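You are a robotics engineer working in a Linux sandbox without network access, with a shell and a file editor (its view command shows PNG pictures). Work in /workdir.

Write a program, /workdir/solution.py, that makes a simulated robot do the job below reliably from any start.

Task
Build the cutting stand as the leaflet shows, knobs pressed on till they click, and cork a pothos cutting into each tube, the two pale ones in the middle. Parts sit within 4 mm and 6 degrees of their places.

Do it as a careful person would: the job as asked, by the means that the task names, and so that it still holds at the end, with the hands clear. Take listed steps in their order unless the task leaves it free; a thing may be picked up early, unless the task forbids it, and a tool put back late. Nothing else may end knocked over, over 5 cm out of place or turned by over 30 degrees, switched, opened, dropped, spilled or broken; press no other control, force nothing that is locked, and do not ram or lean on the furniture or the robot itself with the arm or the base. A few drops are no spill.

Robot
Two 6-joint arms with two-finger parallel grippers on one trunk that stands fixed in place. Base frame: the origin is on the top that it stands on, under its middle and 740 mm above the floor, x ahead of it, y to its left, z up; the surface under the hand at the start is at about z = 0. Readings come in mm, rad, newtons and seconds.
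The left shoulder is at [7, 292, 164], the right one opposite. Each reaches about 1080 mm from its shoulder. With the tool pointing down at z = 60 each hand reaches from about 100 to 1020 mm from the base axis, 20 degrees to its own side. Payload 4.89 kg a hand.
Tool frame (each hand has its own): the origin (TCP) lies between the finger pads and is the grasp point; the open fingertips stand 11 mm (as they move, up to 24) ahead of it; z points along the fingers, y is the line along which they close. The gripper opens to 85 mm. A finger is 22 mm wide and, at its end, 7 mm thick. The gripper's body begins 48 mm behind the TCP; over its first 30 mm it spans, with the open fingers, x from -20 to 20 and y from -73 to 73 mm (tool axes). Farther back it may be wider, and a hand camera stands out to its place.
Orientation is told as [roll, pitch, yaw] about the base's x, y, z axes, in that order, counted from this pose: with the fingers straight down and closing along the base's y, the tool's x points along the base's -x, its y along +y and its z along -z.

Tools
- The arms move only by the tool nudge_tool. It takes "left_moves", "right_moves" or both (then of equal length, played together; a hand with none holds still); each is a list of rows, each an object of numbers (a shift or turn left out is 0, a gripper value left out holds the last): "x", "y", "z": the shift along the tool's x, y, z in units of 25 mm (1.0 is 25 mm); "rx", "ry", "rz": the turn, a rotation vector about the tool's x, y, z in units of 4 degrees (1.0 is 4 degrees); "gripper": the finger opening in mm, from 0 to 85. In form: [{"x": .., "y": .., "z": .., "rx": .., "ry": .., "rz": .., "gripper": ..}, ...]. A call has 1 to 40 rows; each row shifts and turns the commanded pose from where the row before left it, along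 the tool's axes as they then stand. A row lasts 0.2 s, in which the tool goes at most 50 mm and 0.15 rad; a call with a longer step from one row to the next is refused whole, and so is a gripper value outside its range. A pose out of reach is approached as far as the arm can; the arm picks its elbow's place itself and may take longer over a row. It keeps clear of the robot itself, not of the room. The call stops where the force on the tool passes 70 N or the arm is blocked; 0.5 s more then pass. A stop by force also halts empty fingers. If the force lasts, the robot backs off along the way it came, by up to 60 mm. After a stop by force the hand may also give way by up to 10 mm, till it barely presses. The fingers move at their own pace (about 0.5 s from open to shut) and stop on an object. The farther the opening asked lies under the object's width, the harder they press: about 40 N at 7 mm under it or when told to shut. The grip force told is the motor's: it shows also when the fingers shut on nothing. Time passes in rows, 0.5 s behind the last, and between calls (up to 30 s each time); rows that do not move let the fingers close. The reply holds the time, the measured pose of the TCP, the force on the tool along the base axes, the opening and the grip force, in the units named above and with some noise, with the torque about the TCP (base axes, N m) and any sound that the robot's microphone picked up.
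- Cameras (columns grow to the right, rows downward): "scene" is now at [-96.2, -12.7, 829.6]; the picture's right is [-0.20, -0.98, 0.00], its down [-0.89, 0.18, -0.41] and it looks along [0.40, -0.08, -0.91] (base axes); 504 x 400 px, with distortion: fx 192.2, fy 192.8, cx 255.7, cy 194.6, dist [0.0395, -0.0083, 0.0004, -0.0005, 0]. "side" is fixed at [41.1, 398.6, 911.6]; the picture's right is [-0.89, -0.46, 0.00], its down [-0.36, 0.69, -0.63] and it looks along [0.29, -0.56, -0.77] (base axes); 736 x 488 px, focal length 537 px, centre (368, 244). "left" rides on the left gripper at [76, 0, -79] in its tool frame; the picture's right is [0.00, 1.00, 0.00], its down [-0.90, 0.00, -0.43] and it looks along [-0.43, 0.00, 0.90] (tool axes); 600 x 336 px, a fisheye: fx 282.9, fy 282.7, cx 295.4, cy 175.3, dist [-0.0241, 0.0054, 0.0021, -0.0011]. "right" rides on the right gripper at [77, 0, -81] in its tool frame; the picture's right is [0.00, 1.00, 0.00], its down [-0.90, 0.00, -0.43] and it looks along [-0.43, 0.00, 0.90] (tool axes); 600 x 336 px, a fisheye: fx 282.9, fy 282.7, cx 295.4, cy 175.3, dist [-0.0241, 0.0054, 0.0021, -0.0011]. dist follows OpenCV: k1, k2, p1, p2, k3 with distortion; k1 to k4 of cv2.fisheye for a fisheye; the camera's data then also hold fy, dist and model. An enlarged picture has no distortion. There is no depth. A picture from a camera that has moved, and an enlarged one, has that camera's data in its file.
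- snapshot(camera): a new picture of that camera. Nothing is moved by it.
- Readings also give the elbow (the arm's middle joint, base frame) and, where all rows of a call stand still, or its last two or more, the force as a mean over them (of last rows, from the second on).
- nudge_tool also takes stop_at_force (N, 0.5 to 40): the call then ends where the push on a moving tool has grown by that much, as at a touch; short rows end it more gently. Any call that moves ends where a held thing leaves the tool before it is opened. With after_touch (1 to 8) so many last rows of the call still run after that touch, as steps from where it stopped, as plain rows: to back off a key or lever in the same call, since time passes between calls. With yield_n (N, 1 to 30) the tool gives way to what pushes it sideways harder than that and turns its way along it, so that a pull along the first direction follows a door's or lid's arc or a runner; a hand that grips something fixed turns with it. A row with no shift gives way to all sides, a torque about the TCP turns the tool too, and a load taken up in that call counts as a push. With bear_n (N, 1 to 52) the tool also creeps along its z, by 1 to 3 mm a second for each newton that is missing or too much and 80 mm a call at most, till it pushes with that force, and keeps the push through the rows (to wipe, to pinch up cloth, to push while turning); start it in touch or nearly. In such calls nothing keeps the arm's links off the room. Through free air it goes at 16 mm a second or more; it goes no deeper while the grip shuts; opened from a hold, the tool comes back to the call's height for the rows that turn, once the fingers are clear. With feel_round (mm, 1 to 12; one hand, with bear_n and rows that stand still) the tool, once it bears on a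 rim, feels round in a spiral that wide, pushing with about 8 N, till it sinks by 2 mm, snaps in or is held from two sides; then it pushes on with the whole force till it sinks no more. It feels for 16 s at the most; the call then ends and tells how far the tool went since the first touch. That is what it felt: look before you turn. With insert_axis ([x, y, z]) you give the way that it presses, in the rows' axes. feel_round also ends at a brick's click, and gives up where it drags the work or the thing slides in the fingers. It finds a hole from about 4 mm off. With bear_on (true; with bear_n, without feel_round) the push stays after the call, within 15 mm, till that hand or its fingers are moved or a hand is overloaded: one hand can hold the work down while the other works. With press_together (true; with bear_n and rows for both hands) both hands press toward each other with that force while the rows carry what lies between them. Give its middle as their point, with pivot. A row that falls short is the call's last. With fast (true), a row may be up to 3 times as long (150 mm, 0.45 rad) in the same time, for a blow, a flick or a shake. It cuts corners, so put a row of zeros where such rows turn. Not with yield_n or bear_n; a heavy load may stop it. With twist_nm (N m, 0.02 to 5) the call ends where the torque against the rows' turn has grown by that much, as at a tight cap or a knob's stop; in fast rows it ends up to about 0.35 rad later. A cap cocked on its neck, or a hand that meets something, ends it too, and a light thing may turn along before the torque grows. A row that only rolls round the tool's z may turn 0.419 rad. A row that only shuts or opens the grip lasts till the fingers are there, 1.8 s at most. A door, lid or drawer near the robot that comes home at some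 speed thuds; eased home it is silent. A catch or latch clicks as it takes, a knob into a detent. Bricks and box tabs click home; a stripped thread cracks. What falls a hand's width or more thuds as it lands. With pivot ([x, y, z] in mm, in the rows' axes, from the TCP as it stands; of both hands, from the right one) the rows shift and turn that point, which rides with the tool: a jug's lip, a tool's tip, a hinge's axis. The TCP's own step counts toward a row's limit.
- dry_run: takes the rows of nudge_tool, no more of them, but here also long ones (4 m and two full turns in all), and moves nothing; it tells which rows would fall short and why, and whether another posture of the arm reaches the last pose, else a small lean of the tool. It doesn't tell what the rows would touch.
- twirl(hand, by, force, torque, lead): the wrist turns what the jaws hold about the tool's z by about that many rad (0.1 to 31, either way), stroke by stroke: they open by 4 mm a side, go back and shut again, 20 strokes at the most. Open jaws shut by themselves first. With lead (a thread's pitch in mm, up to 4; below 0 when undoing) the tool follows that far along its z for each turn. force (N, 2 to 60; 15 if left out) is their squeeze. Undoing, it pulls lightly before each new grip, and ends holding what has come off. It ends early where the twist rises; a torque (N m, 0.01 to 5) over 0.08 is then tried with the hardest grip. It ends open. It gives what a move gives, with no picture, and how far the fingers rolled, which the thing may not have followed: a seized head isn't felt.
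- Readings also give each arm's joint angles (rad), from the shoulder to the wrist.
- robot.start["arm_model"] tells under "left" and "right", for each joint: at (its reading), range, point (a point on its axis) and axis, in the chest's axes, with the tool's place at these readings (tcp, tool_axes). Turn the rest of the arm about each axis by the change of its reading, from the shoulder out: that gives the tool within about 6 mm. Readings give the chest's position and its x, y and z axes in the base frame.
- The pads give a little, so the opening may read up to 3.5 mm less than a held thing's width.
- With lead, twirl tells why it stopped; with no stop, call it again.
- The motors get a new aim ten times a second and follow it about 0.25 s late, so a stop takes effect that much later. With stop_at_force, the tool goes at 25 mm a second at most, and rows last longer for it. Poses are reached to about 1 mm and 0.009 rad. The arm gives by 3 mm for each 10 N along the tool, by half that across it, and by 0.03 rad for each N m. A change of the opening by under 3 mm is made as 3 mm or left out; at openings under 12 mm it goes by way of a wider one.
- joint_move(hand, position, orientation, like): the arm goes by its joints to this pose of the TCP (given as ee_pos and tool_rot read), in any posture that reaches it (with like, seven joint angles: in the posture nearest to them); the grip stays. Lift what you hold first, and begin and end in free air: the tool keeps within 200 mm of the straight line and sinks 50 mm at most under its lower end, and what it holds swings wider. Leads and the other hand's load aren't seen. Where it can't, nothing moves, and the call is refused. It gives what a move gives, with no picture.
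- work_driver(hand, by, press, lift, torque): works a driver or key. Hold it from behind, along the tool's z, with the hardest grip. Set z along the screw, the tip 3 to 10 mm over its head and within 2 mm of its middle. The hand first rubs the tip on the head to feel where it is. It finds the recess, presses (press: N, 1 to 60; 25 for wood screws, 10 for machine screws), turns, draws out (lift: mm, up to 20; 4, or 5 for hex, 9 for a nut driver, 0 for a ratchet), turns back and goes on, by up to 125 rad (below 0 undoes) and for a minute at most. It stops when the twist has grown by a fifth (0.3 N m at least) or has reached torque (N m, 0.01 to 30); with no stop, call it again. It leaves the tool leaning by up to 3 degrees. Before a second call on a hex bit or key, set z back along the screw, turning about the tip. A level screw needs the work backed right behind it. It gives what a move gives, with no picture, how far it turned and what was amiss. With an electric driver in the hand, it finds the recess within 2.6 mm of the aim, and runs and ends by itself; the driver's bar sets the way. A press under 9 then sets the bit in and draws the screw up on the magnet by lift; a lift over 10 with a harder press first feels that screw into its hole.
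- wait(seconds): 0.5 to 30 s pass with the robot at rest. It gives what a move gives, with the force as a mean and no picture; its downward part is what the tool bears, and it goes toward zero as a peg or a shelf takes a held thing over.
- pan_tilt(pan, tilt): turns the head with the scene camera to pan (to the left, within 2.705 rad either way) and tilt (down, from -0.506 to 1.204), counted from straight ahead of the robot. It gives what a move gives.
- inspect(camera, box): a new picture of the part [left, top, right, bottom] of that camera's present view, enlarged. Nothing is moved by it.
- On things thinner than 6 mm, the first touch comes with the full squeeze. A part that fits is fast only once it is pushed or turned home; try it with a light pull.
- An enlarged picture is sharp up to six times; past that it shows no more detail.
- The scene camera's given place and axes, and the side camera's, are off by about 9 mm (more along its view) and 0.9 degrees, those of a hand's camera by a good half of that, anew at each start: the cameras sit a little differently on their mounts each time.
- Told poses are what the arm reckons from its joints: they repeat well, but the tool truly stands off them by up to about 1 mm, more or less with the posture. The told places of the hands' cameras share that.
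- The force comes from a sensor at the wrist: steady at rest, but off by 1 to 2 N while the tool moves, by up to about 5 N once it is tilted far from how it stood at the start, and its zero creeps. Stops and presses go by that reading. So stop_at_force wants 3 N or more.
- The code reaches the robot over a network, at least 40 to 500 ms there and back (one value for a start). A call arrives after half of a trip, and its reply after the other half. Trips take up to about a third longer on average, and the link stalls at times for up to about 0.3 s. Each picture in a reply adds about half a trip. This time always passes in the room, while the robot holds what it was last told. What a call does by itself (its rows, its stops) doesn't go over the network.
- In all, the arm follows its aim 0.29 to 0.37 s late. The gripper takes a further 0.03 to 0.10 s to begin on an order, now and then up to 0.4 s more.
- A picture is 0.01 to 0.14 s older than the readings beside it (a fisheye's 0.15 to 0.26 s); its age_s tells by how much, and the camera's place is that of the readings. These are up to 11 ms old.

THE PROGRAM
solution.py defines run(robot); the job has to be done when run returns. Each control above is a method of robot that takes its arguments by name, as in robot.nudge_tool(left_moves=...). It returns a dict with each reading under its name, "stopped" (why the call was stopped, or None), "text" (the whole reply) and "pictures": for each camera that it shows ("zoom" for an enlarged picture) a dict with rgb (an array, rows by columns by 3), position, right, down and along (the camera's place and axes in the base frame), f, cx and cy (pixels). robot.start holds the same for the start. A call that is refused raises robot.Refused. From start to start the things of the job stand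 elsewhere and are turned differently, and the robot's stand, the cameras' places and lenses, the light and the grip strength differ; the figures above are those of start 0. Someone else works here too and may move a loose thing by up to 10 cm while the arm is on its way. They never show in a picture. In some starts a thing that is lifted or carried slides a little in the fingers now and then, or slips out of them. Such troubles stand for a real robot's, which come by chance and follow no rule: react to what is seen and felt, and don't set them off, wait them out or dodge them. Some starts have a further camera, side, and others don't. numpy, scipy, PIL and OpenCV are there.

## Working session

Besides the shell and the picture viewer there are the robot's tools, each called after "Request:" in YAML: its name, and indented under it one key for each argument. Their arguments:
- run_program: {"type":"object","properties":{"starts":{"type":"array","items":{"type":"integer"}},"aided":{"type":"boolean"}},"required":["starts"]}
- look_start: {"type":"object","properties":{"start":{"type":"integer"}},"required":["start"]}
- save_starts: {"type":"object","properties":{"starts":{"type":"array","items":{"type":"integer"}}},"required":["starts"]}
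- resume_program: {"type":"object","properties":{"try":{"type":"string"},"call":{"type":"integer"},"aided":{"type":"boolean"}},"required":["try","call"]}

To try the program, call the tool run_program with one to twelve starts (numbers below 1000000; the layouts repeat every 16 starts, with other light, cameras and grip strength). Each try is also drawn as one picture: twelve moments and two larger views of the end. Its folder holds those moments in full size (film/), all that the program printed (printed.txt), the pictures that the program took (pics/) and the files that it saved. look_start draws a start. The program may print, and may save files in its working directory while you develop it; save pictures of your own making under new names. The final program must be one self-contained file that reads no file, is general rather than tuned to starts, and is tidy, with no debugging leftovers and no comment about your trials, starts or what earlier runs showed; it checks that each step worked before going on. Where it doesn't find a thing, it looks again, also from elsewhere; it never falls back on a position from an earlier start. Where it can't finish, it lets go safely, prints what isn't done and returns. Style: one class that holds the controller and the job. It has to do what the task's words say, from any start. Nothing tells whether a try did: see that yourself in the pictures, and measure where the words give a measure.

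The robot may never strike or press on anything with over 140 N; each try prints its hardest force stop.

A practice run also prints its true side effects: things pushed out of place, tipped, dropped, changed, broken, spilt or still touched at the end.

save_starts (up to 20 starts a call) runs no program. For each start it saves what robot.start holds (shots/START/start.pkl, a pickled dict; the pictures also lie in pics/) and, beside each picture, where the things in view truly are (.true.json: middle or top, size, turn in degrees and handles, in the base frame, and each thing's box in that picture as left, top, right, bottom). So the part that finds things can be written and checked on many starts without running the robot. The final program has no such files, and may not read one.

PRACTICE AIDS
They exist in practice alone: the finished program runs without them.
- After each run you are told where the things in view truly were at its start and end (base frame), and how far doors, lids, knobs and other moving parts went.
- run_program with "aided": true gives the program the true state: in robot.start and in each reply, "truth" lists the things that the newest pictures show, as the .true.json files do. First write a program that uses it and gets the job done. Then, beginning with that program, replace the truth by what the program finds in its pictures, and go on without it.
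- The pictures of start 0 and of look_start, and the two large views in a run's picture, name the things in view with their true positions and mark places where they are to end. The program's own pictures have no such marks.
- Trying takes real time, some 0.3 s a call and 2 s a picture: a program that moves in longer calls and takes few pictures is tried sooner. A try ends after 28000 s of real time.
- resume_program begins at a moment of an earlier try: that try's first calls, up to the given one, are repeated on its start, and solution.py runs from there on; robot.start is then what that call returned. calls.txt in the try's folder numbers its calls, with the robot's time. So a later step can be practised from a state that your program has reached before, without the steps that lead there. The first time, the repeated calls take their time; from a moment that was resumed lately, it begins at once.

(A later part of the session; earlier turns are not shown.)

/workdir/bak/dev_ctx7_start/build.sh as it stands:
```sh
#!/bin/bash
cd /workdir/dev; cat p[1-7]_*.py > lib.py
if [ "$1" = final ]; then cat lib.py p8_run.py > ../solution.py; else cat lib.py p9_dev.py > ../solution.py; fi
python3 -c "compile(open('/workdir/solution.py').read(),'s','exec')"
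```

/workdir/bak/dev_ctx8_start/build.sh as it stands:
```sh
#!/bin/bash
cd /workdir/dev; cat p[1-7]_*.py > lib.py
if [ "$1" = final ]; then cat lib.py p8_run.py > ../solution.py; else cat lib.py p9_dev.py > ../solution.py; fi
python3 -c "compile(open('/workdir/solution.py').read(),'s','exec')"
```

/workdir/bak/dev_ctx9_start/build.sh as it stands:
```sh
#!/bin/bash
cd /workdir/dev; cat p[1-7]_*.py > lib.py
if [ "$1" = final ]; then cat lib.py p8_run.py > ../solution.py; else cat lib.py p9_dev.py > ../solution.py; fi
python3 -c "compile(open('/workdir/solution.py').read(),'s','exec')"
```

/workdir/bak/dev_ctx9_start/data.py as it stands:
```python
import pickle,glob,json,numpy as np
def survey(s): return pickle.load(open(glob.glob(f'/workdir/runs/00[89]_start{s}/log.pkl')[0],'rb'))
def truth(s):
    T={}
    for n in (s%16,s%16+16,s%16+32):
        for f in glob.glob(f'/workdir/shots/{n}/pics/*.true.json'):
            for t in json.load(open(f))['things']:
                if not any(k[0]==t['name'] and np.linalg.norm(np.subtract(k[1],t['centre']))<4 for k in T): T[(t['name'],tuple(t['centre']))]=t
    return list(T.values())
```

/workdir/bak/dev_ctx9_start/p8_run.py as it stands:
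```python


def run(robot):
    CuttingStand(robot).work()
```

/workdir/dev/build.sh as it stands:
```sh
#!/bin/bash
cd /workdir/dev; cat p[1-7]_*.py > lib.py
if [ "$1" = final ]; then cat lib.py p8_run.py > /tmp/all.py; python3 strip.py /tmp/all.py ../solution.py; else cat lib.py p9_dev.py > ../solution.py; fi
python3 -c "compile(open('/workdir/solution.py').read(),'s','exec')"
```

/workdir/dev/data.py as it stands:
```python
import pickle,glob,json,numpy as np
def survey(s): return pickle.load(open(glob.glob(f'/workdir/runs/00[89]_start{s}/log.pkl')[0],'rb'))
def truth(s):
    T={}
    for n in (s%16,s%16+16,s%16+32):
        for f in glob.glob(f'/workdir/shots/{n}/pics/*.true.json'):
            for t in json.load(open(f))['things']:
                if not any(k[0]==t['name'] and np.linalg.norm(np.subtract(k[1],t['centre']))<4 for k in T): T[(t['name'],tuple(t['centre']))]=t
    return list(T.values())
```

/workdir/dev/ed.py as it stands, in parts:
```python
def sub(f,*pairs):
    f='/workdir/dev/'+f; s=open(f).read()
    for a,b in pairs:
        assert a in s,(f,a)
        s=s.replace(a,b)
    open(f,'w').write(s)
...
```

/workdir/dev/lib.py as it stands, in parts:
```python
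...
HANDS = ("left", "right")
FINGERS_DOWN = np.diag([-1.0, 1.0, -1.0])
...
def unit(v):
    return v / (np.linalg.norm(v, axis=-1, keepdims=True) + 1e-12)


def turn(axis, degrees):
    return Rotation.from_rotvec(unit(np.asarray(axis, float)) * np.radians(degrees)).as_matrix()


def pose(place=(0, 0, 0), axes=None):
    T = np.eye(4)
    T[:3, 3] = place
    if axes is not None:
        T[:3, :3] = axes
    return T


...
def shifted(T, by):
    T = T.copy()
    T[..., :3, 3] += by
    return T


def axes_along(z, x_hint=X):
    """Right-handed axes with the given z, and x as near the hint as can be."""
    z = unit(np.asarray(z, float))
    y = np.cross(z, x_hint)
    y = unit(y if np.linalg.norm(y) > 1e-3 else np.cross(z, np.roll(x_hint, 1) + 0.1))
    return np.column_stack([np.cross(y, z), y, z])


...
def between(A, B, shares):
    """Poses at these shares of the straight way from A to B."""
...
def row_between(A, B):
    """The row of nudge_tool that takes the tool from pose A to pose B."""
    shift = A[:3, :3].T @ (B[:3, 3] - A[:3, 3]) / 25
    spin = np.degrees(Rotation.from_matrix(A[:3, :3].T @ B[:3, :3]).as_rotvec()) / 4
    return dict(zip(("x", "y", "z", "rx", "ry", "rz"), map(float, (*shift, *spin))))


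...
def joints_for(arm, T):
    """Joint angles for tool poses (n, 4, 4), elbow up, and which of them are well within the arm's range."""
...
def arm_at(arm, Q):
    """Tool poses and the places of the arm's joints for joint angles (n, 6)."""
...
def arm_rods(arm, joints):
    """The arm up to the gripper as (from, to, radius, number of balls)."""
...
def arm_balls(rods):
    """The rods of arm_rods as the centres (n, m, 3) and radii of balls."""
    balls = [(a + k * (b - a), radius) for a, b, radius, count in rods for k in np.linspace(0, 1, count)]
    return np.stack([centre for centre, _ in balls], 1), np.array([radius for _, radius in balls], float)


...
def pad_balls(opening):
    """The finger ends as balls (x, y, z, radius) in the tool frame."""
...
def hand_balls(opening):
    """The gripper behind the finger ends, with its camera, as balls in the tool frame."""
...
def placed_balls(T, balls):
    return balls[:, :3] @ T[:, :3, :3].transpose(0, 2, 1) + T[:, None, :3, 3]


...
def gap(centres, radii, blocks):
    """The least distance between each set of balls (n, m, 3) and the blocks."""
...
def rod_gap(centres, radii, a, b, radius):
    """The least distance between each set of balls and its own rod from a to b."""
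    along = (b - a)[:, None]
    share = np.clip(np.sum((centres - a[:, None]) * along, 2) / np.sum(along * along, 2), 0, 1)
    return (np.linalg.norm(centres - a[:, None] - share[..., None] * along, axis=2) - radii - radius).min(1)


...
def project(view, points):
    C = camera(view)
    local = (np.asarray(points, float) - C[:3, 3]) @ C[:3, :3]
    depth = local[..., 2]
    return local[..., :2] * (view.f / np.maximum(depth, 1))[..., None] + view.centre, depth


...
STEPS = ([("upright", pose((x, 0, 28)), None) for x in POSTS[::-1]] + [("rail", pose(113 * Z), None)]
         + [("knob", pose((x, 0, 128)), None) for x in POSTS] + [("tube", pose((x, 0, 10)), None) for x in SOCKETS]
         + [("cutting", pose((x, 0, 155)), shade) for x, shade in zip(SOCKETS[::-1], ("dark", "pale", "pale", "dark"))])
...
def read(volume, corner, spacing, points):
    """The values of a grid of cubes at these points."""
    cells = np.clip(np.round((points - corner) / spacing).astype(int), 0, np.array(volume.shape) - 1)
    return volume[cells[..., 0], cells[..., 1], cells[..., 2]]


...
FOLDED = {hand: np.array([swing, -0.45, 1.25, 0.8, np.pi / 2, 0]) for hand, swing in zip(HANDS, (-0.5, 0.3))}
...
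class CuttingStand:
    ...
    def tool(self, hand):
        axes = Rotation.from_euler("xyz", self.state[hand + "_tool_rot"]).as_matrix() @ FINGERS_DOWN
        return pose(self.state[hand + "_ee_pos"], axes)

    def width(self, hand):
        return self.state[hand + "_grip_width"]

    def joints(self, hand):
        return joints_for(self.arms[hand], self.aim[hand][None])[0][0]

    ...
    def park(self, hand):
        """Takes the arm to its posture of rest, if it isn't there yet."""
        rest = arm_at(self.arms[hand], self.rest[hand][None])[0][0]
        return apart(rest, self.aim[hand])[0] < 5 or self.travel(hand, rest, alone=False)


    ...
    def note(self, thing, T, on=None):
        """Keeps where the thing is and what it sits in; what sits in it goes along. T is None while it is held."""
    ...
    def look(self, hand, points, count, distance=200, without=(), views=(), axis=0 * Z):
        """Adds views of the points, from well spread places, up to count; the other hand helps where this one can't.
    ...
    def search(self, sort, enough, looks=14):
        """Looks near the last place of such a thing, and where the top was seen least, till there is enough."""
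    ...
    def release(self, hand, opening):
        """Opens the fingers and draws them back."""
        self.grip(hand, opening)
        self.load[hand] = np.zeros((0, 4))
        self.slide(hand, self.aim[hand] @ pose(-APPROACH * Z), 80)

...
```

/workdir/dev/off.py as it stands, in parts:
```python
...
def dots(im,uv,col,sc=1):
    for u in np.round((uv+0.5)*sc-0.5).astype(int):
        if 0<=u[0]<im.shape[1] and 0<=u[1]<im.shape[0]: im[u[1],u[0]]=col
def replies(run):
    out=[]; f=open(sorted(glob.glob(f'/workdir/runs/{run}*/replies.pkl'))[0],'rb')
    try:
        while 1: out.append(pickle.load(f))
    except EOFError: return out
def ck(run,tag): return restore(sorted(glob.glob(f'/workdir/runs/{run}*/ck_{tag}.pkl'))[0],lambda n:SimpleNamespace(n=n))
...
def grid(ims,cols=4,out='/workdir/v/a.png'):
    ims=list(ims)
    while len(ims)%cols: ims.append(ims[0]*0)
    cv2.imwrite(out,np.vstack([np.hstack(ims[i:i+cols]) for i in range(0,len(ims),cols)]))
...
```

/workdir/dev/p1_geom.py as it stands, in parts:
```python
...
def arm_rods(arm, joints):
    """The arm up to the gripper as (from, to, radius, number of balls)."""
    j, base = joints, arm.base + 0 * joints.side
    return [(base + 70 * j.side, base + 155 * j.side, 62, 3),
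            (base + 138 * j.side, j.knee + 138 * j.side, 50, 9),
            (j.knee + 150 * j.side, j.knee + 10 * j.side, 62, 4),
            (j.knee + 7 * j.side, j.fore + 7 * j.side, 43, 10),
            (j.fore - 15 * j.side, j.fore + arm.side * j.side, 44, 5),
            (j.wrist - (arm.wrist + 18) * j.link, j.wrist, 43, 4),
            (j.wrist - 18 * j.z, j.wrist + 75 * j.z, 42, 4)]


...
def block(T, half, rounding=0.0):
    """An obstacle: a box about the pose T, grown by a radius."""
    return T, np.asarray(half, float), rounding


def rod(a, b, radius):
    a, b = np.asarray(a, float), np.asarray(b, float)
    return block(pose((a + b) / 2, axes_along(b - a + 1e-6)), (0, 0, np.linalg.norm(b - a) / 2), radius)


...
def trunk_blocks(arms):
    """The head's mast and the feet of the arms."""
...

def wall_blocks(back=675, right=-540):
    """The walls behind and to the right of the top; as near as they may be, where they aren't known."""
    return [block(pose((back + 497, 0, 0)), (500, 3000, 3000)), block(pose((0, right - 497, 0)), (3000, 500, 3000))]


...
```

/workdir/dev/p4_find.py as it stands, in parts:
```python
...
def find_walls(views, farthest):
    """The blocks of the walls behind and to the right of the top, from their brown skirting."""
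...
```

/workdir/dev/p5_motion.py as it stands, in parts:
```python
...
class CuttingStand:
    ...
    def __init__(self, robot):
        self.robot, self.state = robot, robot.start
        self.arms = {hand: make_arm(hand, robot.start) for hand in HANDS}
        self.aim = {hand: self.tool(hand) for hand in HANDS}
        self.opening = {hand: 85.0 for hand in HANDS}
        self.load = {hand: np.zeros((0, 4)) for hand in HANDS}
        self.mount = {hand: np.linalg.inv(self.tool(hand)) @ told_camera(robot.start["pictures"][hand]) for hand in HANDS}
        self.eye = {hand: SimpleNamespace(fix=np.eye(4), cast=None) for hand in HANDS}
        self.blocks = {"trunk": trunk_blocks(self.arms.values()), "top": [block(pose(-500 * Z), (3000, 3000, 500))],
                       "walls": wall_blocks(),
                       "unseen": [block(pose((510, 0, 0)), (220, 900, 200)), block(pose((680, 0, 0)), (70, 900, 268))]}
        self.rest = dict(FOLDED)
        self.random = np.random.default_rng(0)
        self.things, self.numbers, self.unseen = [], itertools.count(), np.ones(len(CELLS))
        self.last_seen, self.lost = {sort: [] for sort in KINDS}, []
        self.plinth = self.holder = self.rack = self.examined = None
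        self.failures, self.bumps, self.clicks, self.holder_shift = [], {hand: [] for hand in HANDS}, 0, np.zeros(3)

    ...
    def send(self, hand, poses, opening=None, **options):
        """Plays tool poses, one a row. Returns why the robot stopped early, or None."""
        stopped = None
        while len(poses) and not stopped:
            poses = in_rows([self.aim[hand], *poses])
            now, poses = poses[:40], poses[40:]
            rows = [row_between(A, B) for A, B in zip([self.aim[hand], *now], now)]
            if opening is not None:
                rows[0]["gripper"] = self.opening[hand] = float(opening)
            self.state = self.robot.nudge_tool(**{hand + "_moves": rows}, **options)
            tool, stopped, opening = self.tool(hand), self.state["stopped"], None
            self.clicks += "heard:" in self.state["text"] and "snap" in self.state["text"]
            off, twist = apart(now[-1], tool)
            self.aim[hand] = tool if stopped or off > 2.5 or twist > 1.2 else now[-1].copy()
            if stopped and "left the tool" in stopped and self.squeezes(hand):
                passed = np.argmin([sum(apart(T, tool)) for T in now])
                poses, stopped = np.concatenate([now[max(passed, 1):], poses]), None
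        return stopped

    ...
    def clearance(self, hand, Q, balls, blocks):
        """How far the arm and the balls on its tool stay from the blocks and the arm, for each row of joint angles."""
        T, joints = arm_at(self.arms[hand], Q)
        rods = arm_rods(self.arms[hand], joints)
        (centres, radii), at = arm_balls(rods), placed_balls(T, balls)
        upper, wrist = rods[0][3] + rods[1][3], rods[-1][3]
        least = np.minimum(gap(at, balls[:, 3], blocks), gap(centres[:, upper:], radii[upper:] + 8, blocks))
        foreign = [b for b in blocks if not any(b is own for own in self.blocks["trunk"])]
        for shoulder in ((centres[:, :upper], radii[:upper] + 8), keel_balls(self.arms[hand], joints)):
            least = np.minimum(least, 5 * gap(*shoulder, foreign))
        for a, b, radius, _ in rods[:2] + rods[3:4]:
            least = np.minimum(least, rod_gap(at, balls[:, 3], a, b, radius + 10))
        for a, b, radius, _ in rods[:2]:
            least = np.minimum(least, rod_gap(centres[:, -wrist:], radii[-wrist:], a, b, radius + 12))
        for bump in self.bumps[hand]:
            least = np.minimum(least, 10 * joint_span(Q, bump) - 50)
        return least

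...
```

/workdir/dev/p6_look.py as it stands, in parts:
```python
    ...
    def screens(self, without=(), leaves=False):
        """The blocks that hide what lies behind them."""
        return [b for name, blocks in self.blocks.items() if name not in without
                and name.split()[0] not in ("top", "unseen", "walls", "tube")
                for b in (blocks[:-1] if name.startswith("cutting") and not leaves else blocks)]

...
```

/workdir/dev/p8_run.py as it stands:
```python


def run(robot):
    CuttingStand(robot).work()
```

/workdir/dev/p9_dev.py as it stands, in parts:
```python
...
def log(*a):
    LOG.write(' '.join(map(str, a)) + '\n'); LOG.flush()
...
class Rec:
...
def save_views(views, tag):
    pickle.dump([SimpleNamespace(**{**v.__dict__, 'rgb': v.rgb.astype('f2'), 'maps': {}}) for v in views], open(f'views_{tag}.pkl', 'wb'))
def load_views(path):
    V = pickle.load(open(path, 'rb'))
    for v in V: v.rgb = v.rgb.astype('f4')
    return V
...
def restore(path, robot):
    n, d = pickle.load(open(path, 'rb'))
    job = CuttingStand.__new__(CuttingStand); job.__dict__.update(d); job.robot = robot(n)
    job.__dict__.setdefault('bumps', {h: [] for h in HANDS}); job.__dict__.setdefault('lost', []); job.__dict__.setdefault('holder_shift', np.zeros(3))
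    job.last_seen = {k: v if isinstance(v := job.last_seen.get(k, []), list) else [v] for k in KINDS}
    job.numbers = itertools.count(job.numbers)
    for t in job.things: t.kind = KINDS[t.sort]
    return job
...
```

View /workdir/runs/037_start21/film/10_955s.png

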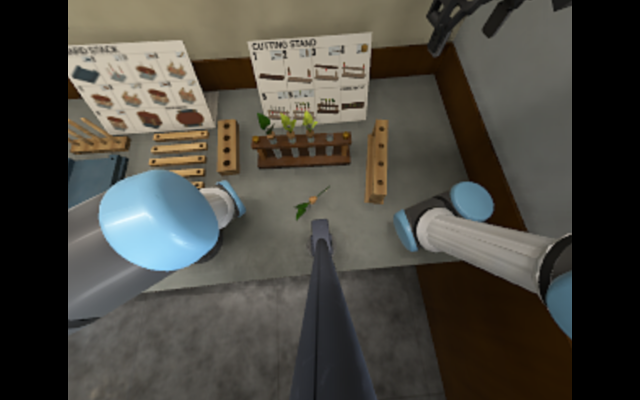

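```bash
cd /workdir; cat > dev/script.py <<'E'
job=restore('/workdir/runs/037_start21/ck_s11.pkl', lambda n: Rec(robot,448))
job.state=robot.start; job.aim={h:job.tool(h) for h in HANDS}; job.opening={h:min(job.width(h),85) for h in HANDS}
job.rest['right']=job.joints('right')
for t in job.things:
    if t.name=='cutting 12': job.note(t, job.plinth.T@STEPS[-1][1], job.plinth)
robot.pan_tilt(pan=-0.7,tilt=1.2)
V=job.look('left', np.array([(196,-227,115.),(196,-227,140.)]), 3, 330, axis=1.5*Z)
save_views(V,'fore'); pickle.dump((job.state,job.arms),open('st.pkl','wb'))
log([np.round(v.told[:3,3]) for v in V])
# the guard
def dry(hand, poses):
    rows=[row_between(A,B) for A,B in zip([job.aim[hand],*poses],poses)]
    return robot.dry_run(**{hand+'_moves':rows})
job.release('right',49); job.rest=dict(FOLDED); job.park('right'); job.park('left')
out=[]
for target in ((60,420),(0,0)):
  for head in ((-30,-75) if target[1] else (45,100)):
    way=turn(Z,head)@X
    for lean in (0,35,70):
      for yaw in (0,90,180):
        for z in (30,110):
          def P(r): return pose(np.array([*target,z])+r*way, turn(Z,head)@turn(Y,lean)@turn(Z,yaw)@FINGERS_DOWN)
          poses=[P(r) for r in range(260,60,-6)]
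          if not joints_for(job.arms['left'],np.stack(poses))[1][:20].all(): continue
          rep=dry('left',[shifted(poses[0],150*Z)]+poses)
          out.append((target,head,lean,yaw,z,poses,rep['text']))
          log(target,head,lean,yaw,z,rep['text'][:300].replace('\n','|'))
pickle.dump(out,open('dry.pkl','wb'))
E
dev/build.sh
```

```text
(no output)
```

Request:
resume_program:
  try: "037_start21"
  call: 448

```text
start 21: the program ran to its end; ended at 1092 s after 49 calls; force stops 0; side effects: none; picture: runs/039_start21/film.png
truly, at the start (base frame, mm): stand plinth middle [359.0, 38.0, 14.0], turned -92.0 degrees; wooden upright middle [457.0, 126.0, 9.0], turned 78.0 degrees; wooden upright middle [468.0, -29.0, 9.0], turned -83.0 degrees; tube rail middle [252.0, 51.0, 8.0], turned -86.0 degrees; glass tube middle [339.0, 330.0, 79.0], turned 93.0 degrees; glass tube middle [395.0, 333.0, 79.0], turned 92.0 degrees; glass tube middle [451.0, 335.0, 79.0], turned 92.0 degrees; glass tube middle [507.0, 338.0, 79.0], turned 92.0 degrees; dark pothos cutting middle [11.0, -146.0, 14.0], turned -74.0 degrees; pale pothos cutting middle [247.0, -229.0, 101.0], turned 168.0 degrees; pale pothos cutting middle [430.0, -387.0, 12.0], turned -166.0 degrees; dark pothos cutting middle [170.0, 20.0, 14.0], turned 29.0 degrees; brass knob middle [191.0, 260.0, 12.0], turned -50.0 degrees; brass knob middle [36.0, 123.0, 12.0], turned 33.0 degrees; cutting holder middle [287.0, -237.0, 51.0], turned -101.0 degrees; cutting stand leaflet middle [608.0, -23.0, 133.0], turned -90.0 degrees
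truly, at the end (base frame, mm): stand plinth middle [359.0, 38.0, 14.0], turned -92.0 degrees; wooden upright middle [365.0, 193.0, 76.0], turned 88.0 degrees; wooden upright middle [353.0, -117.0, 76.0], turned -93.0 degrees; tube rail middle [358.0, 38.0, 121.0], turned -92.0 degrees; glass tube middle [354.0, -61.0, 83.0], turned 42.0 degrees; glass tube middle [357.0, 6.0, 83.0], turned 43.0 degrees; glass tube middle [359.0, 70.0, 83.0], turned 58.0 degrees; glass tube middle [362.0, 137.0, 83.0], turned 56.0 degrees; dark pothos cutting middle [362.0, 137.0, 159.0], turned -131.0 degrees; pale pothos cutting middle [360.0, 65.0, 154.0], turned -80.0 degrees; pale pothos cutting middle [356.0, 1.0, 154.0], turned -109.0 degrees; dark pothos cutting middle [354.0, -61.0, 159.0], turned -132.0 degrees; brass knob middle [365.0, 193.0, 140.0], turned -51.0 degrees; brass knob middle [353.0, -117.0, 140.0], turned 47.0 degrees
```

```bash
cd /workdir; cut -c1-230 runs/039_start21/log.txt | head -30; cat > /tmp/a.py <<'E'
exec(open('/workdir/dev/off.py').read())
V=load_views('/workdir/runs/039_start21/views_fore.pkl'); st,arms=pickle.load(open('/workdir/runs/039_start21/st.pkl','rb'))
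job=ck('037_start21','s11'); job.state=st; T=job.tool('right')[None]; arm=arms['right']
Q=joints_for(arm,T)[0]; _,j=arm_at(arm,Q); rods=arm_rods(arm,j)
ims=[]
for v in V:
    im=(255*(np.clip(v.rgb[...,::-1],0,255)/255.)**0.7).astype('u1').copy()
    for a,b,r,n in rods[3:6]:
        for p in (a[0],b[0]):
            w=unit(p-v.told[:3,3]); A=axes_along(w)
            ring=p+r*(np.outer(np.cos(np.arange(0,6.3,.04)),A[:,0])+np.outer(np.sin(np.arange(0,6.3,.04)),A[:,1]))
            dots(im,project(v,ring)[0],(0,255,0))
    ims.append(cv2.resize(im,(560,560)))
grid(ims,3)
E
python /tmp/a.py
```

```text
[array([ 516., -227.,  208.]), array([ 53.,  21., 293.]), array([408., 141., 371.])]
   #456 r 1 {} [369.7, 39.2, 344.3] F [-0.6, 0.6, 1.0] w 49.3 0.2 hardest press of base, trunk or arm so far: 38 N
(60, 420) -30 35 0 30 left hand would fall short: row 28, 29, 30, 31, 32, 33, 34, 35 (row 28: the arm would meet the robot's body; short by 6.0 mm and 0.0 rad; no clear posture reaches the last pose from here)
(60, 420) -30 35 0 110 left hand would fall short: row 25, 26, 27, 28, 29, 30, 31, 32, 33, 34, 35 (row 25: the arm would meet the robot's body; short by 8.0 mm and 0.0 rad; no clear posture reaches the last pose from here)
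(60, 420) -30 35 90 30 left hand would fall short: row 22, 23, 24, 25, 26, 27, 28, 29, 30, 31, 32, 33, 34, 35 (row 22: the arm would meet the robot's body; short by 4.0 mm and 0.0 rad; no clear posture reaches the last pose from h
(60, 420) -30 35 90 110 left hand would fall short: row 24, 25, 26, 27, 28, 29, 30, 31, 32, 33, 34, 35 (row 24: the arm would meet the robot's body; short by 4.0 mm and 0.0 rad; no clear posture reaches the last pose from here)
(60, 420) -30 35 180 30 left hand would fall short: row 29, 30, 31, 32, 33, 34, 35 (row 29: the arm would meet the robot's body; short by 7.0 mm and 0.0 rad; no clear posture reaches the last pose from here)
(60, 420) -30 35 180 110 left hand would fall short: row 25, 26, 27, 28, 29, 30, 31, 32, 33, 34, 35 (row 25: the arm would meet the robot's body; short by 8.0 mm and 0.0 rad; no clear posture reaches the last pose from here)
(60, 420) -30 70 0 30 left hand would fall short: row 28, 29, 30, 31, 32, 33, 34, 35 (row 28: the arm would meet the robot's body; short by 4.0 mm and 0.0 rad; no clear posture reaches the last pose from here)
(60, 420) -30 70 0 110 left hand would fall short: row 31, 32, 33, 34, 35 (row 31: the arm would meet the robot's body; short by 4.0 mm and 0.0 rad; no clear posture reaches the last pose from here)
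(60, 420) -30 70 90 30 left hand would fall short: row 26, 27, 28, 29, 30, 31, 32, 33, 34, 35 (row 26: the arm would meet the robot's body; short by 8.0 mm and 0.0 rad; no clear posture reaches the last pose from here)
(60, 420) -30 70 90 110 left hand would fall short: row 28, 29, 30, 31, 32, 33, 34, 35 (row 28: the arm would meet the robot's body; short by 9.0 mm and 0.0 rad; no clear posture reaches the last pose from here)
(60, 420) -75 35 0 30 left hand would fall short: row 28, 29, 30, 31, 32, 33, 34, 35 (row 28: the arm would meet the robot's body; short by 7.0 mm and 0.0 rad; no clear posture reaches the last pose from here)
(60, 420) -75 35 0 110 left hand would fall short: row 25, 26, 27, 28, 29, 30, 31, 32, 33, 34, 35 (row 25: the arm would meet the robot's body; short by 9.0 mm and 0.0 rad; no clear posture reaches the last pose from here)
(60, 420) -75 35 90 30 left hand would fall short: row 22, 23, 24, 25, 26, 27, 28, 29, 30, 31, 32, 33, 34, 35 (row 22: the arm would meet the robot's body; short by 5.0 mm and 0.0 rad; no clear posture reaches the last pose from h
(60, 420) -75 35 90 110 left hand would fall short: row 24, 25, 26, 27, 28, 29, 30, 31, 32, 33, 34, 35 (row 24: the arm would meet the robot's body; short by 4.0 mm and 0.0 rad; no clear posture reaches the last pose from here)
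(60, 420) -75 35 180 30 left hand would fall short: row 29, 30, 31, 32, 33, 34, 35 (row 29: the arm would meet the robot's body; short by 7.0 mm and 0.0 rad; no clear posture reaches the last pose from here)
(60, 420) -75 35 180 110 left hand would fall short: row 25, 26, 27, 28, 29, 30, 31, 32, 33, 34, 35 (row 25: the arm would meet the robot's body; short by 9.0 mm and 0.0 rad; no clear posture reaches the last pose from here)
(60, 420) -75 70 0 30 left hand would fall short: row 28, 29, 30, 31, 32, 33, 34, 35 (row 28: the arm would meet the robot's body; short by 4.0 mm and 0.0 rad; no clear posture reaches the last pose from here)
(60, 420) -75 70 0 110 left hand would fall short: row 31, 32, 33, 34, 35 (row 31: the arm would meet the robot's body; short by 4.0 mm and 0.0 rad; no clear posture reaches the last pose from here)
(60, 420) -75 70 90 30 left hand would fall short: row 25, 26, 27, 28, 29, 30, 31, 32, 33, 34, 35 (row 25: the arm would meet the robot's body; short by 4.0 mm and 0.0 rad; no clear posture reaches the last pose from here)
(60, 420) -75 70 90 110 left hand would fall short: row 28, 29, 30, 31, 32, 33, 34, 35 (row 28: the arm would meet the robot's body; short by 9.0 mm and 0.0 rad; no clear posture reaches the last pose from here)
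(0, 0) 45 0 0 30 left hand would fall short: row 28, 29, 30, 31, 32, 33, 34, 35 (row 28: the arm would meet the robot's body; short by 6.0 mm and 0.0 rad; no clear posture reaches the last pose from here; it does with the tool tur
(0, 0) 45 0 0 110 left hand would fall short: row 31, 32, 33, 34, 35 (row 31: the arm would meet the robot's body; short by 9.0 mm and 0.0 rad; no clear posture reaches the last pose from here; it does with the tool turned by [-0.
(0, 0) 45 0 180 30 left hand would fall short: row 35 (row 35: the arm would meet the robot's body; short by 7.0 mm and 0.0 rad; no clear posture reaches the last pose from here; it does with the tool turned by [-0.262, 0.0, 0.0] 
(0, 0) 45 0 180 110 every row is in reach
(0, 0) 45 35 0 30 left hand would fall short: row 21, 22, 23, 24, 25, 26, 27, 28, 29, 30, 31, 32, 33, 34, 35 (row 21: the arm would meet the robot's body; short by 7.0 mm and 0.0 rad; another posture of the arm reaches the last po
(0, 0) 45 35 0 110 every row is in reach
(0, 0) 45 35 90 30 left hand would fall short: row 21, 22, 23, 24, 25, 26, 27, 28, 29, 30, 31, 32, 33, 34, 35 (row 21: the arm would meet the robot's body; short by 7.0 mm and 0.0 rad; no clear posture reaches the last pose from h
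(0, 0) 45 35 90 110 left hand would fall short: row 33, 34, 35 (row 33: joint 6 at its end (1 is at the shoulder); short by 6.0 mm and 0.0 rad; another posture of the arm reaches the last pose)
```

View /workdir/v/a.png

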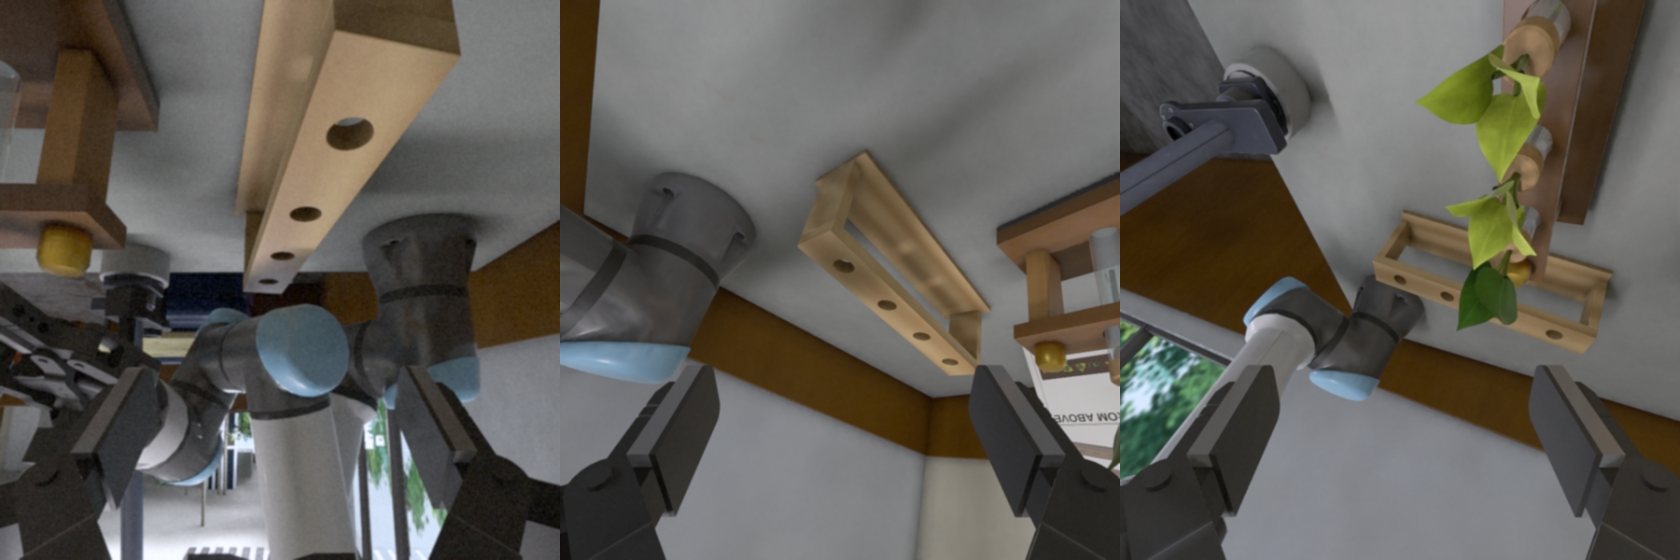

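```bash
cd /workdir; grep -H "leant" runs/*/log.txt | sed -E 's/F \[[^]]*\]//; s/runs.//; s/.log.txt: +/ /; s/ \/ hardest.*//' | cut -c1-190; grep -h "(0, 0)" runs/039_start21/log.txt | sed -E 's/left hand would fall short: row ([0-9]+)[0-9, ]*\(row [0-9]+:/\1/; s/; short.*//' | tail -32
```

```text
031_start1 #59 r 18 {} [307.1, -378.4, 132.5]  w 85.1 0.1 the right upper arm leant on something, up to 82 N
034_start12 #359 r 18 {} [548.0, -341.1, 148.5]  w 85.2 0.0 the right upper arm leant on something, up to 88 N
034_start30 #2 r 16 {} [256.4, -268.9, 420.1]  w 85.2 0.1 the right forearm leant on something, up to 34 N
034_start30 #3 r 10 {} [257.0, -270.1, 418.9]  w 85.2 0.0 the right forearm leant on something, up to 66 N
034_start30 #288 l 14 {} [441.9, 229.9, 377.2]  w 85.2 0.1 the left wrist leant on something, up to 24 N
034_start30 #289 l 11 {} [441.8, 228.4, 376.7]  w 85.2 0.1 the left wrist leant on something, up to 39 N
034_start30 #290 l 16 {} [441.8, 226.6, 377.0]  w 85.2 0.0 the left wrist leant on something, up to 18 N
034_start30 #291 l 9 {} [440.5, 223.3, 375.9]  w 85.2 0.1 the left wrist leant on something, up to 70 N
034_start30 #502 l 20 {} [427.0, 201.1, 382.1]  w 84.9 0.1 the left wrist leant on something, up to 89 N
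034_start30 #503 l 39 {} [425.2, 197.4, 380.4]  w 84.9 0.1 the left wrist leant on something, up to 32 N
034_start30 #504 l 7 {} [425.1, 195.0, 377.1]  w 84.9 0.1 the left wrist leant on something, up to 29 N
037_start21 #447 r 19 {'stop_at_force': 4} [340.9, -64.4, 172.0]  w 24.9 4.8 the right forearm leant on something, up to 41 N
(0, 0) 45 0 0 30 28 the arm would meet the robot's body
(0, 0) 45 0 0 110 31 the arm would meet the robot's body
(0, 0) 45 0 180 30 35 the arm would meet the robot's body
(0, 0) 45 0 180 110 every row is in reach
(0, 0) 45 35 0 30 21 the arm would meet the robot's body
(0, 0) 45 35 0 110 every row is in reach
(0, 0) 45 35 90 30 21 the arm would meet the robot's body
(0, 0) 45 35 90 110 33 joint 6 at its end (1 is at the shoulder)
(0, 0) 45 35 180 30 21 the arm would meet the robot's body
(0, 0) 45 35 180 110 every row is in reach
(0, 0) 45 70 0 30 1 the arm would meet the robot's body
(0, 0) 45 70 0 110 2 the arm would meet the robot's body
(0, 0) 45 70 90 30 35 the arm would meet the robot's body
(0, 0) 45 70 90 110 every row is in reach
(0, 0) 45 70 180 30 1 the arm would meet the robot's body
(0, 0) 45 70 180 110 2 the arm would meet the robot's body
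(0, 0) 100 0 90 110 1 the arm would meet the robot's body
(0, 0) 100 0 180 110 1 the arm would meet the robot's body
```

```bash
cd /workdir; cat > /tmp/a.py <<'E'
exec(open('/workdir/dev/off.py').read())
import re
D=pickle.load(open('/workdir/runs/039_start21/dry.pkl','rb')); job=ck('037_start21','s11'); arm=job.arms['left']
tr_=job.blocks['trunk']
for target,head,lean,yaw,z,poses,text in D:
    m=re.search(r"\(row (\d+): the arm would meet",text)
    k=int(m.group(1))-2 if m else len(poses)-1
    if k<1 or head==-75: continue
    T=between(poses[k-1],poses[k],[0.5]); Q=joints_for(arm,T)[0]; _,j=arm_at(arm,Q); rods=arm_rods(arm,j); c,r=arm_balls(rods)
    b=np.vstack([pad_balls(85),hand_balls(85)]); at=placed_balls(T,b)
    per=np.array([[gap(at[:,[i]],b[[i],3],[bl])[0] for i in range(len(b))] for bl in tr_[:6]])
    i=np.unravel_index(per.argmin(),per.shape)
    print(target,lean,yaw,z,'HIT' if m else 'ok ','r',round(np.linalg.norm(T[0,:2,3]-target)),'hand-trunk',round(per.min()),'blk',i[0],np.round(b[i[1]]),'hand-rods',[round(float(rod_gap(at,b[:,3],a,bb,rad)[0])) for a,bb,rad,_ in rods[:2]+rods[3:4]],'wrist-rods',[round(float(rod_gap(c[:,-13:],r[-13:],a,bb,rad)[0])) for a,bb,rad,_ in rods[:2]],'arm-trunk',round(gap(c[:,12:],r[12:],tr_)[0]))
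E
python /tmp/a.py
```

```text
(60, 420) 35 0 30 HIT r 107 hand-trunk 12 blk 4 [  80.    0. -100.   24.] hand-rods [-2, 44, 68] wrist-rods [57, 49] arm-trunk 54
(60, 420) 35 0 110 HIT r 125 hand-trunk 47 blk 4 [  80.    0. -100.   24.] hand-rods [23, 35, 72] wrist-rods [104, 117] arm-trunk 125
(60, 420) 35 90 30 HIT r 143 hand-trunk 31 blk 5 [-10.  48.  10.   1.] hand-rods [45, 76, 85] wrist-rods [89, 78] arm-trunk 89
(60, 420) 35 90 110 HIT r 131 hand-trunk 22 blk 4 [-4. 50. -1.  7.] hand-rods [14, 55, 84] wrist-rods [110, 122] arm-trunk 129
(60, 420) 35 180 30 HIT r 101 hand-trunk 22 blk 5 [-10. -44.  10.   1.] hand-rods [20, 47, 81] wrist-rods [52, 44] arm-trunk 48
(60, 420) 35 180 110 HIT r 125 hand-trunk 56 blk 4 [-10. -44.  10.   1.] hand-rods [23, 35, 84] wrist-rods [104, 117] arm-trunk 125
(60, 420) 70 0 30 HIT r 107 hand-trunk 31 blk 5 [10. 44. 10.  1.] hand-rods [74, 99, 76] wrist-rods [150, 141] arm-trunk 158
(60, 420) 70 0 110 HIT r 89 hand-trunk 25 blk 4 [10. 44. 10.  1.] hand-rods [5, 37, 71] wrist-rods [119, 133] arm-trunk 142
(60, 420) 70 90 30 HIT r 119 hand-trunk 30 blk 4 [10. 48. 10.  1.] hand-rods [61, 100, 79] wrist-rods [162, 151] arm-trunk 169
(60, 420) 70 90 110 HIT r 107 hand-trunk 18 blk 4 [-10.  48.  10.   1.] hand-rods [14, 69, 78] wrist-rods [138, 152] arm-trunk 160
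(0, 0) 0 0 30 HIT r 107 hand-trunk -17 blk 2 [  80.    0. -100.   24.] hand-rods [185, 198, 104] wrist-rods [122, 110] arm-trunk 56
(0, 0) 0 0 110 HIT r 89 hand-trunk -17 blk 2 [  80.    0. -100.   24.] hand-rods [196, 209, 104] wrist-rods [179, 154] arm-trunk 53
(0, 0) 0 180 30 HIT r 65 hand-trunk -27 blk 1 [-11.  32. -49.  10.] hand-rods [220, 233, 98] wrist-rods [150, 134] arm-trunk 15
(0, 0) 0 180 110 ok  r 65 hand-trunk -5 blk 1 [-10.  44.  10.   1.] hand-rods [217, 230, 98] wrist-rods [193, 165] arm-trunk 30
(0, 0) 35 0 30 HIT r 149 hand-trunk 1000 blk 0 [-10. -44.  10.   1.] hand-rods [76, 93, 137] wrist-rods [36, 31] arm-trunk 42
(0, 0) 35 0 110 ok  r 65 hand-trunk -4 blk 1 [ -2. -46.   8.   4.] hand-rods [128, 146, 138] wrist-rods [94, 84] arm-trunk 99
(0, 0) 35 90 30 HIT r 149 hand-trunk 34 blk 1 [10. 48. 10.  1.] hand-rods [82, 98, 137] wrist-rods [36, 31] arm-trunk 42
(0, 0) 35 90 110 ok  r 65 hand-trunk -1 blk 2 [-10.  48.  10.   1.] hand-rods [138, 155, 138] wrist-rods [94, 84] arm-trunk 99
(0, 0) 35 180 30 HIT r 149 hand-trunk 1000 blk 0 [-10. -44.  10.   1.] hand-rods [76, 93, 137] wrist-rods [36, 31] arm-trunk 42
(0, 0) 35 180 110 ok  r 65 hand-trunk -4 blk 1 [ 2. 46.  8.  4.] hand-rods [128, 146, 138] wrist-rods [94, 84] arm-trunk 99
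(0, 0) 70 90 30 HIT r 65 hand-trunk -13 blk 1 [10. 48. 10.  1.] hand-rods [100, 120, 155] wrist-rods [35, 30] arm-trunk 45
(0, 0) 70 90 110 ok  r 65 hand-trunk 10 blk 1 [ 10. -44.  10.   1.] hand-rods [75, 95, 155] wrist-rods [71, 62] arm-trunk 69
```

```bash
cd /workdir; cat > /tmp/a.py <<'E'
exec(open('/workdir/dev/off.py').read())
R=replies('034_start30'); job=ck('034_start30','s0'); V=load_views('/workdir/runs/034_start30/views_survey.pkl')
W=find_walls(V,900); print(W[0][0][0,3]-497,W[1][0][1,3]+497)
back,right=W[0][0][0,3]-497,W[1][0][1,3]+497
for n,h in ((2,'right'),(3,'right'),(288,'left'),(289,'left'),(291,'left'),(502,'left'),(504,'left')):
    e=[e for e in R if e[0]==n][0]; job.state=e[3]; arm=job.arms[h]
    q=np.array(e[3][h+'_joint angles'])[[0,1,3,4,5,6]][None]; T,j=arm_at(arm,q); rods=arm_rods(arm,j)
    print(n,np.round(q[0],2),'side',np.round(j.side[0],2),'dir',np.round(unit(j.fore-j.knee)[0],2),'link',np.round(j.link[0],2),[ (round(min(a[0,1],b[0,1])-r-right) if h=='right' else round(back-max(a[0,0],b[0,0])-r)) for a,b,r,_ in rods])
E
python /tmp/a.py; grep -n "def find_walls" -A32 dev/p4_find.py
```

```text
685.0 -541.0
2 [ 0.45 -0.46  1.73  1.09  1.93 -0.92] side [-0.44  0.9   0.  ] dir [0.86 0.42 0.3 ] link [ 0.88  0.43 -0.18] [122, 112, -15, 1, 145, 272, 295]
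3 [ 0.45 -0.46  1.74  1.09  1.93 -0.94] side [-0.44  0.9   0.  ] dir [0.86 0.42 0.29] link [ 0.88  0.43 -0.18] [122, 112, -15, 1, 145, 272, 294]
288 [0.07 0.34 1.14 0.53 1.45 0.93] side [-0.07 -1.    0.  ] dir [ 0.99 -0.07  0.08] link [ 0.57 -0.04 -0.82] [568, 442, 421, 50, 47, 2, -12]
289 [0.08 0.35 1.14 0.53 1.45 0.96] side [-0.07 -1.    0.  ] dir [ 0.99 -0.07  0.08] link [ 0.57 -0.04 -0.82] [568, 442, 420, 49, 47, 2, -12]
291 [0.09 0.35 1.14 0.52 1.46 0.99] side [-0.09 -1.    0.  ] dir [ 0.99 -0.09  0.08] link [ 0.57 -0.05 -0.82] [569, 441, 418, 47, 44, 2, -12]
502 [0.03 0.36 1.2  0.4  1.25 1.93] side [-0.03 -1.    0.  ] dir [ 1.   -0.03  0.01] link [ 0.4  -0.01 -0.92] [565, 427, 412, 39, 37, 2, -12]
504 [0.05 0.37 1.19 0.41 1.26 1.85] side [-0.05 -1.    0.  ] dir [ 1.   -0.05  0.  ] link [ 0.4  -0.02 -0.92] [567, 427, 409, 36, 34, 2, -13]
281:def find_walls(views, farthest):
282-    """The blocks of the walls behind and to the right of the top, from their brown skirting."""
283-    brown, count = tint_at(views, "skirting", ground(((100, 900), (-850, 500))))
284-
285-    def first(seen, brown, start, step):
286-        band = np.sum(brown * seen, 1) > 0.4 * np.maximum(np.sum(seen, 1), 12)
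287-        return start + step * np.argmax(band)
288-
289-    back = first(count[180:, 110:] > 0, brown[180:, 110:], 640, CELL)
290-    right = first(count[:150, 110::-1].T > 0, brown[:150, 110::-1].T, -520, -CELL)
291-    return wall_blocks(min(back, farthest), min(right, -535))
```

```bash
cd /workdir; cp -r dev bak/dev_ctx10_start; cat > /tmp/e.py <<'E'
exec(open('/workdir/dev/ed.py').read())
sub('p1_geom.py',
 ("(j.knee + 7 * j.side, j.fore + 7 * j.side, 43, 10),","(j.knee + 7 * j.side, j.fore + 7 * j.side + 0.05 * (j.fore - j.knee), 50, 10),"),
 ('''def wall_blocks(''','''def guard_blocks(arms):
    """The room round the arms' feet into which the robot lets no hand go."""
    return [rod(arm.base * (1, 1, 0), arm.base * (1, 1, top), radius) for arm in arms for top, radius in ((1, 92), (0, 108))]


def wall_blocks('''))
sub('p5_motion.py',
 ('''{"trunk": trunk_blocks(self.arms.values()), "top": [block(pose(-500 * Z), (3000, 3000, 500))],
                       "walls": wall_blocks(),''','''{"trunk": trunk_blocks(self.arms.values()), "guard": guard_blocks(self.arms.values()),
                       "top": [block(pose(-500 * Z), (3000, 3000, 500))], "walls": wall_blocks(),'''),
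 ('''            self.aim[hand] = tool if stopped or''','''            if not stopped and off > 2.5 and "out of reach" in self.state["text"]:
                stopped = "out of reach"
                self.bumps[hand].append(joints_for(self.arms[hand], now[-1:])[0][0])
            self.aim[hand] = tool if stopped or'''),
 ('''for own in self.blocks["trunk"])]''','''for own in self.blocks["trunk"] + self.blocks["guard"])]'''),
 ('''        for a, b, radius, _ in rods[:2] + rods[3:4]:
            least = np.minimum(least, rod_gap(at, balls[:, 3], a, b, radius + 10))
        for a, b, radius, _ in rods[:2]:
            least = np.minimum(least, rod_gap(centres[:, -wrist:], radii[-wrist:], a, b, radius + 12))
''','''        least = np.minimum(least, rod_gap(at, balls[:, 3], *rods[3][:3]) - 3)
        for a, b, radius, _ in rods[:2]:
            least = np.minimum(least, rod_gap(at, balls[:, 3], a, b, radius + 23))
            least = np.minimum(least, rod_gap(centres[:, -wrist:], radii[-wrist:], a, b, radius + 33))
'''))
sub('p6_look.py',('''not in ("top", "unseen", "walls", "tube")''','''not in ("top", "unseen", "walls", "guard", "tube")'''))
sub('p9_dev.py',("    job.numbers = itertools.count","    job.blocks.setdefault('guard', guard_blocks(job.arms.values()))\n    job.numbers = itertools.count"))
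E
python /tmp/e.py; dev/build.sh; cat dev/simall.sh; cat dev/sim.py | head -70
```

```text
#!/bin/bash
# runs the kinematic sim on the given layouts, two at a time
cd /workdir; printf '%s\n' "$@" | xargs -P 2 -n 1 python3 dev/sim.py 2>&1 | tee /tmp/simall.txt
# kinematic simulation of the whole job with perfect perception: python3 dev/sim.py LAYOUT... ; exec it with NOMAIN=1 for world()
exec(open('/workdir/dev/off.py').read())
from fake import Fake
WORLDS=pickle.load(open('/workdir/dev/worlds.pkl','rb'))
class KFake(Fake):
    n=0
    def nudge_tool(s,**k):
        st=Fake.nudge_tool(s,**k); st['stopped']=None; st['text']=''; s.n+=1
        if 'stop_at_force' in k and s.touch: st['stopped']=None
        return st
    touch=False
class Sim(CuttingStand):
    grab=None
    def shoot(s,*a,**k): return None
    def in_place(s,*a): return True
    def follow(s,*a): pass
    def track_stand(s,*a): return True
    def see_hold(s,*a): return 0
    def hold_agrees(s,*a): return True
    def seated(s,*a): return True
    def check_cuttings(s,steps): return [x for x in steps if not s.fitted(*x[:2])]
    def take_stock(s): pass
    def search(s,sort,enough,looks=0): return enough()
    def examine(s,hand,thing): s.examined=thing; return True
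    def reach_for(s,thing,plan): s.grab=plan.way.width; return CuttingStand.reach_for(s,thing,plan)
    def squeezes(s,hand): return s.width(hand)<s.grab-1
    def grip(s,hand,opening):
        CuttingStand.grip(s,hand,max(opening,s.grab-2))
    def let_down(s,hand,thing,put):
        s.park(other(hand)); s.slide(hand,put); return True
def world(s,cls=None):
    job=(cls or Sim)(KFake(s)); w=WORLDS[s]; job.blocks.update(w['blocks']); job.blocks['unseen']=[]
    for sort,T,shade in w['things']:
        t=job.add(sort,T,shade) if sort not in ('holder','rack','plinth') or not setattr(job,sort,job.add(sort,T)) and False else None
    return job
def checkpoint(*a): pass
def listing(*a): pass
if 'NOMAIN' not in globals():
    import io,contextlib
    for s in map(int,sys.argv[1:]):
        t0=time.time(); LOG=open(f'/tmp/sim{s}.txt','w'); job=world(s); out=io.StringIO()
        with contextlib.redirect_stdout(out): job.work()
        L=open(f'/tmp/sim{s}.txt').read()
        print(s,'%.0fs'%(time.time()-t0),'aside',L.count('ASIDE'),'rake',L.count('RAKE'),'shove',L.count('SHOVE'),'noway',L.count('no way'),'notbrought',L.count('not brought'),'noput',L.count('no put'),'|',out.getvalue().replace('Not done: the ','').replace(" mm from the plinth's middle.\n",'; ')[:150],flush=True)
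```

```bash
cd /workdir; cp /tmp/simall.txt /tmp/simall_old.txt; cat /tmp/simall_old.txt | sort -n; timeout 570 dev/simall.sh 0 1 3 4 7 8 12 14 | sort -n
```

```text
0 101s aside 4 rake 1 shove 1 noway 0 notbrought 0 noput 0 | 
1 116s aside 5 rake 1 shove 4 noway 0 notbrought 0 noput 0 | 
2 89s aside 2 rake 0 shove 0 noway 0 notbrought 0 noput 0 | 
3 100s aside 4 rake 1 shove 0 noway 0 notbrought 0 noput 0 | 
4 128s aside 4 rake 0 shove 0 noway 0 notbrought 0 noput 0 | 
5 102s aside 1 rake 0 shove 0 noway 2 notbrought 0 noput 0 | 
6 100s aside 3 rake 0 shove 0 noway 0 notbrought 0 noput 0 | 
7 94s aside 3 rake 0 shove 0 noway 0 notbrought 0 noput 0 | 
8 139s aside 6 rake 4 shove 3 noway 0 notbrought 0 noput 0 | 
9 94s aside 2 rake 0 shove 0 noway 0 notbrought 0 noput 0 | 
10 99s aside 3 rake 0 shove 0 noway 0 notbrought 0 noput 0 | 
11 129s aside 5 rake 0 shove 0 noway 0 notbrought 0 noput 0 | 
12 119s aside 3 rake 0 shove 3 noway 0 notbrought 0 noput 0 | 
13 107s aside 4 rake 1 shove 1 noway 0 notbrought 0 noput 0 | 
14 114s aside 4 rake 1 shove 1 noway 0 notbrought 0 noput 0 | 
15 108s aside 6 rake 1 shove 2 noway 0 notbrought 0 noput 0 | 
0 144s aside 4 rake 1 shove 1 noway 0 notbrought 0 noput 0 | 
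1 170s aside 6 rake 1 shove 5 noway 0 notbrought 0 noput 0 | 
3 130s aside 4 rake 1 shove 0 noway 0 notbrought 0 noput 0 | 
4 154s aside 4 rake 0 shove 0 noway 0 notbrought 0 noput 0 | 
7 109s aside 3 rake 0 shove 0 noway 0 notbrought 0 noput 0 | 
8 169s aside 6 rake 4 shove 3 noway 0 notbrought 0 noput 0 | 
12 143s aside 3 rake 0 shove 3 noway 0 notbrought 0 noput 0 | 
```

```bash
cd /workdir; timeout 570 dev/simall.sh 2 5 6 9 10 11 13 15 | sort -n
```

```text
2 111s aside 2 rake 0 shove 0 noway 0 notbrought 0 noput 0 | 
5 86s aside 1 rake 0 shove 0 noway 0 notbrought 0 noput 0 | 
6 111s aside 3 rake 0 shove 0 noway 0 notbrought 0 noput 0 | 
9 102s aside 2 rake 0 shove 0 noway 0 notbrought 0 noput 0 | 
10 117s aside 3 rake 0 shove 0 noway 0 notbrought 0 noput 0 | 
11 147s aside 5 rake 0 shove 0 noway 0 notbrought 0 noput 0 | 
13 137s aside 4 rake 1 shove 1 noway 0 notbrought 0 noput 0 | 
15 142s aside 6 rake 1 shove 2 noway 0 notbrought 0 noput 0 | 
```

```bash
cd /workdir; echo "CuttingStand(Rec(robot,0)).work()" > dev/script.py; timeout 570 dev/simall.sh 14; python dev/lint.py solution.py | head
```

```text
14 144s aside 4 rake 1 shove 1 noway 0 notbrought 0 noput 0 | 
unused local pushed swing
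unused local keel_balls side
unused local pad_balls tip
unused local pad_balls half
unused local pad_balls s
unused local hand_balls knuckle
unused local hand_balls outer
unused local lathe a
unused local oblong s
unused local fit reach
```

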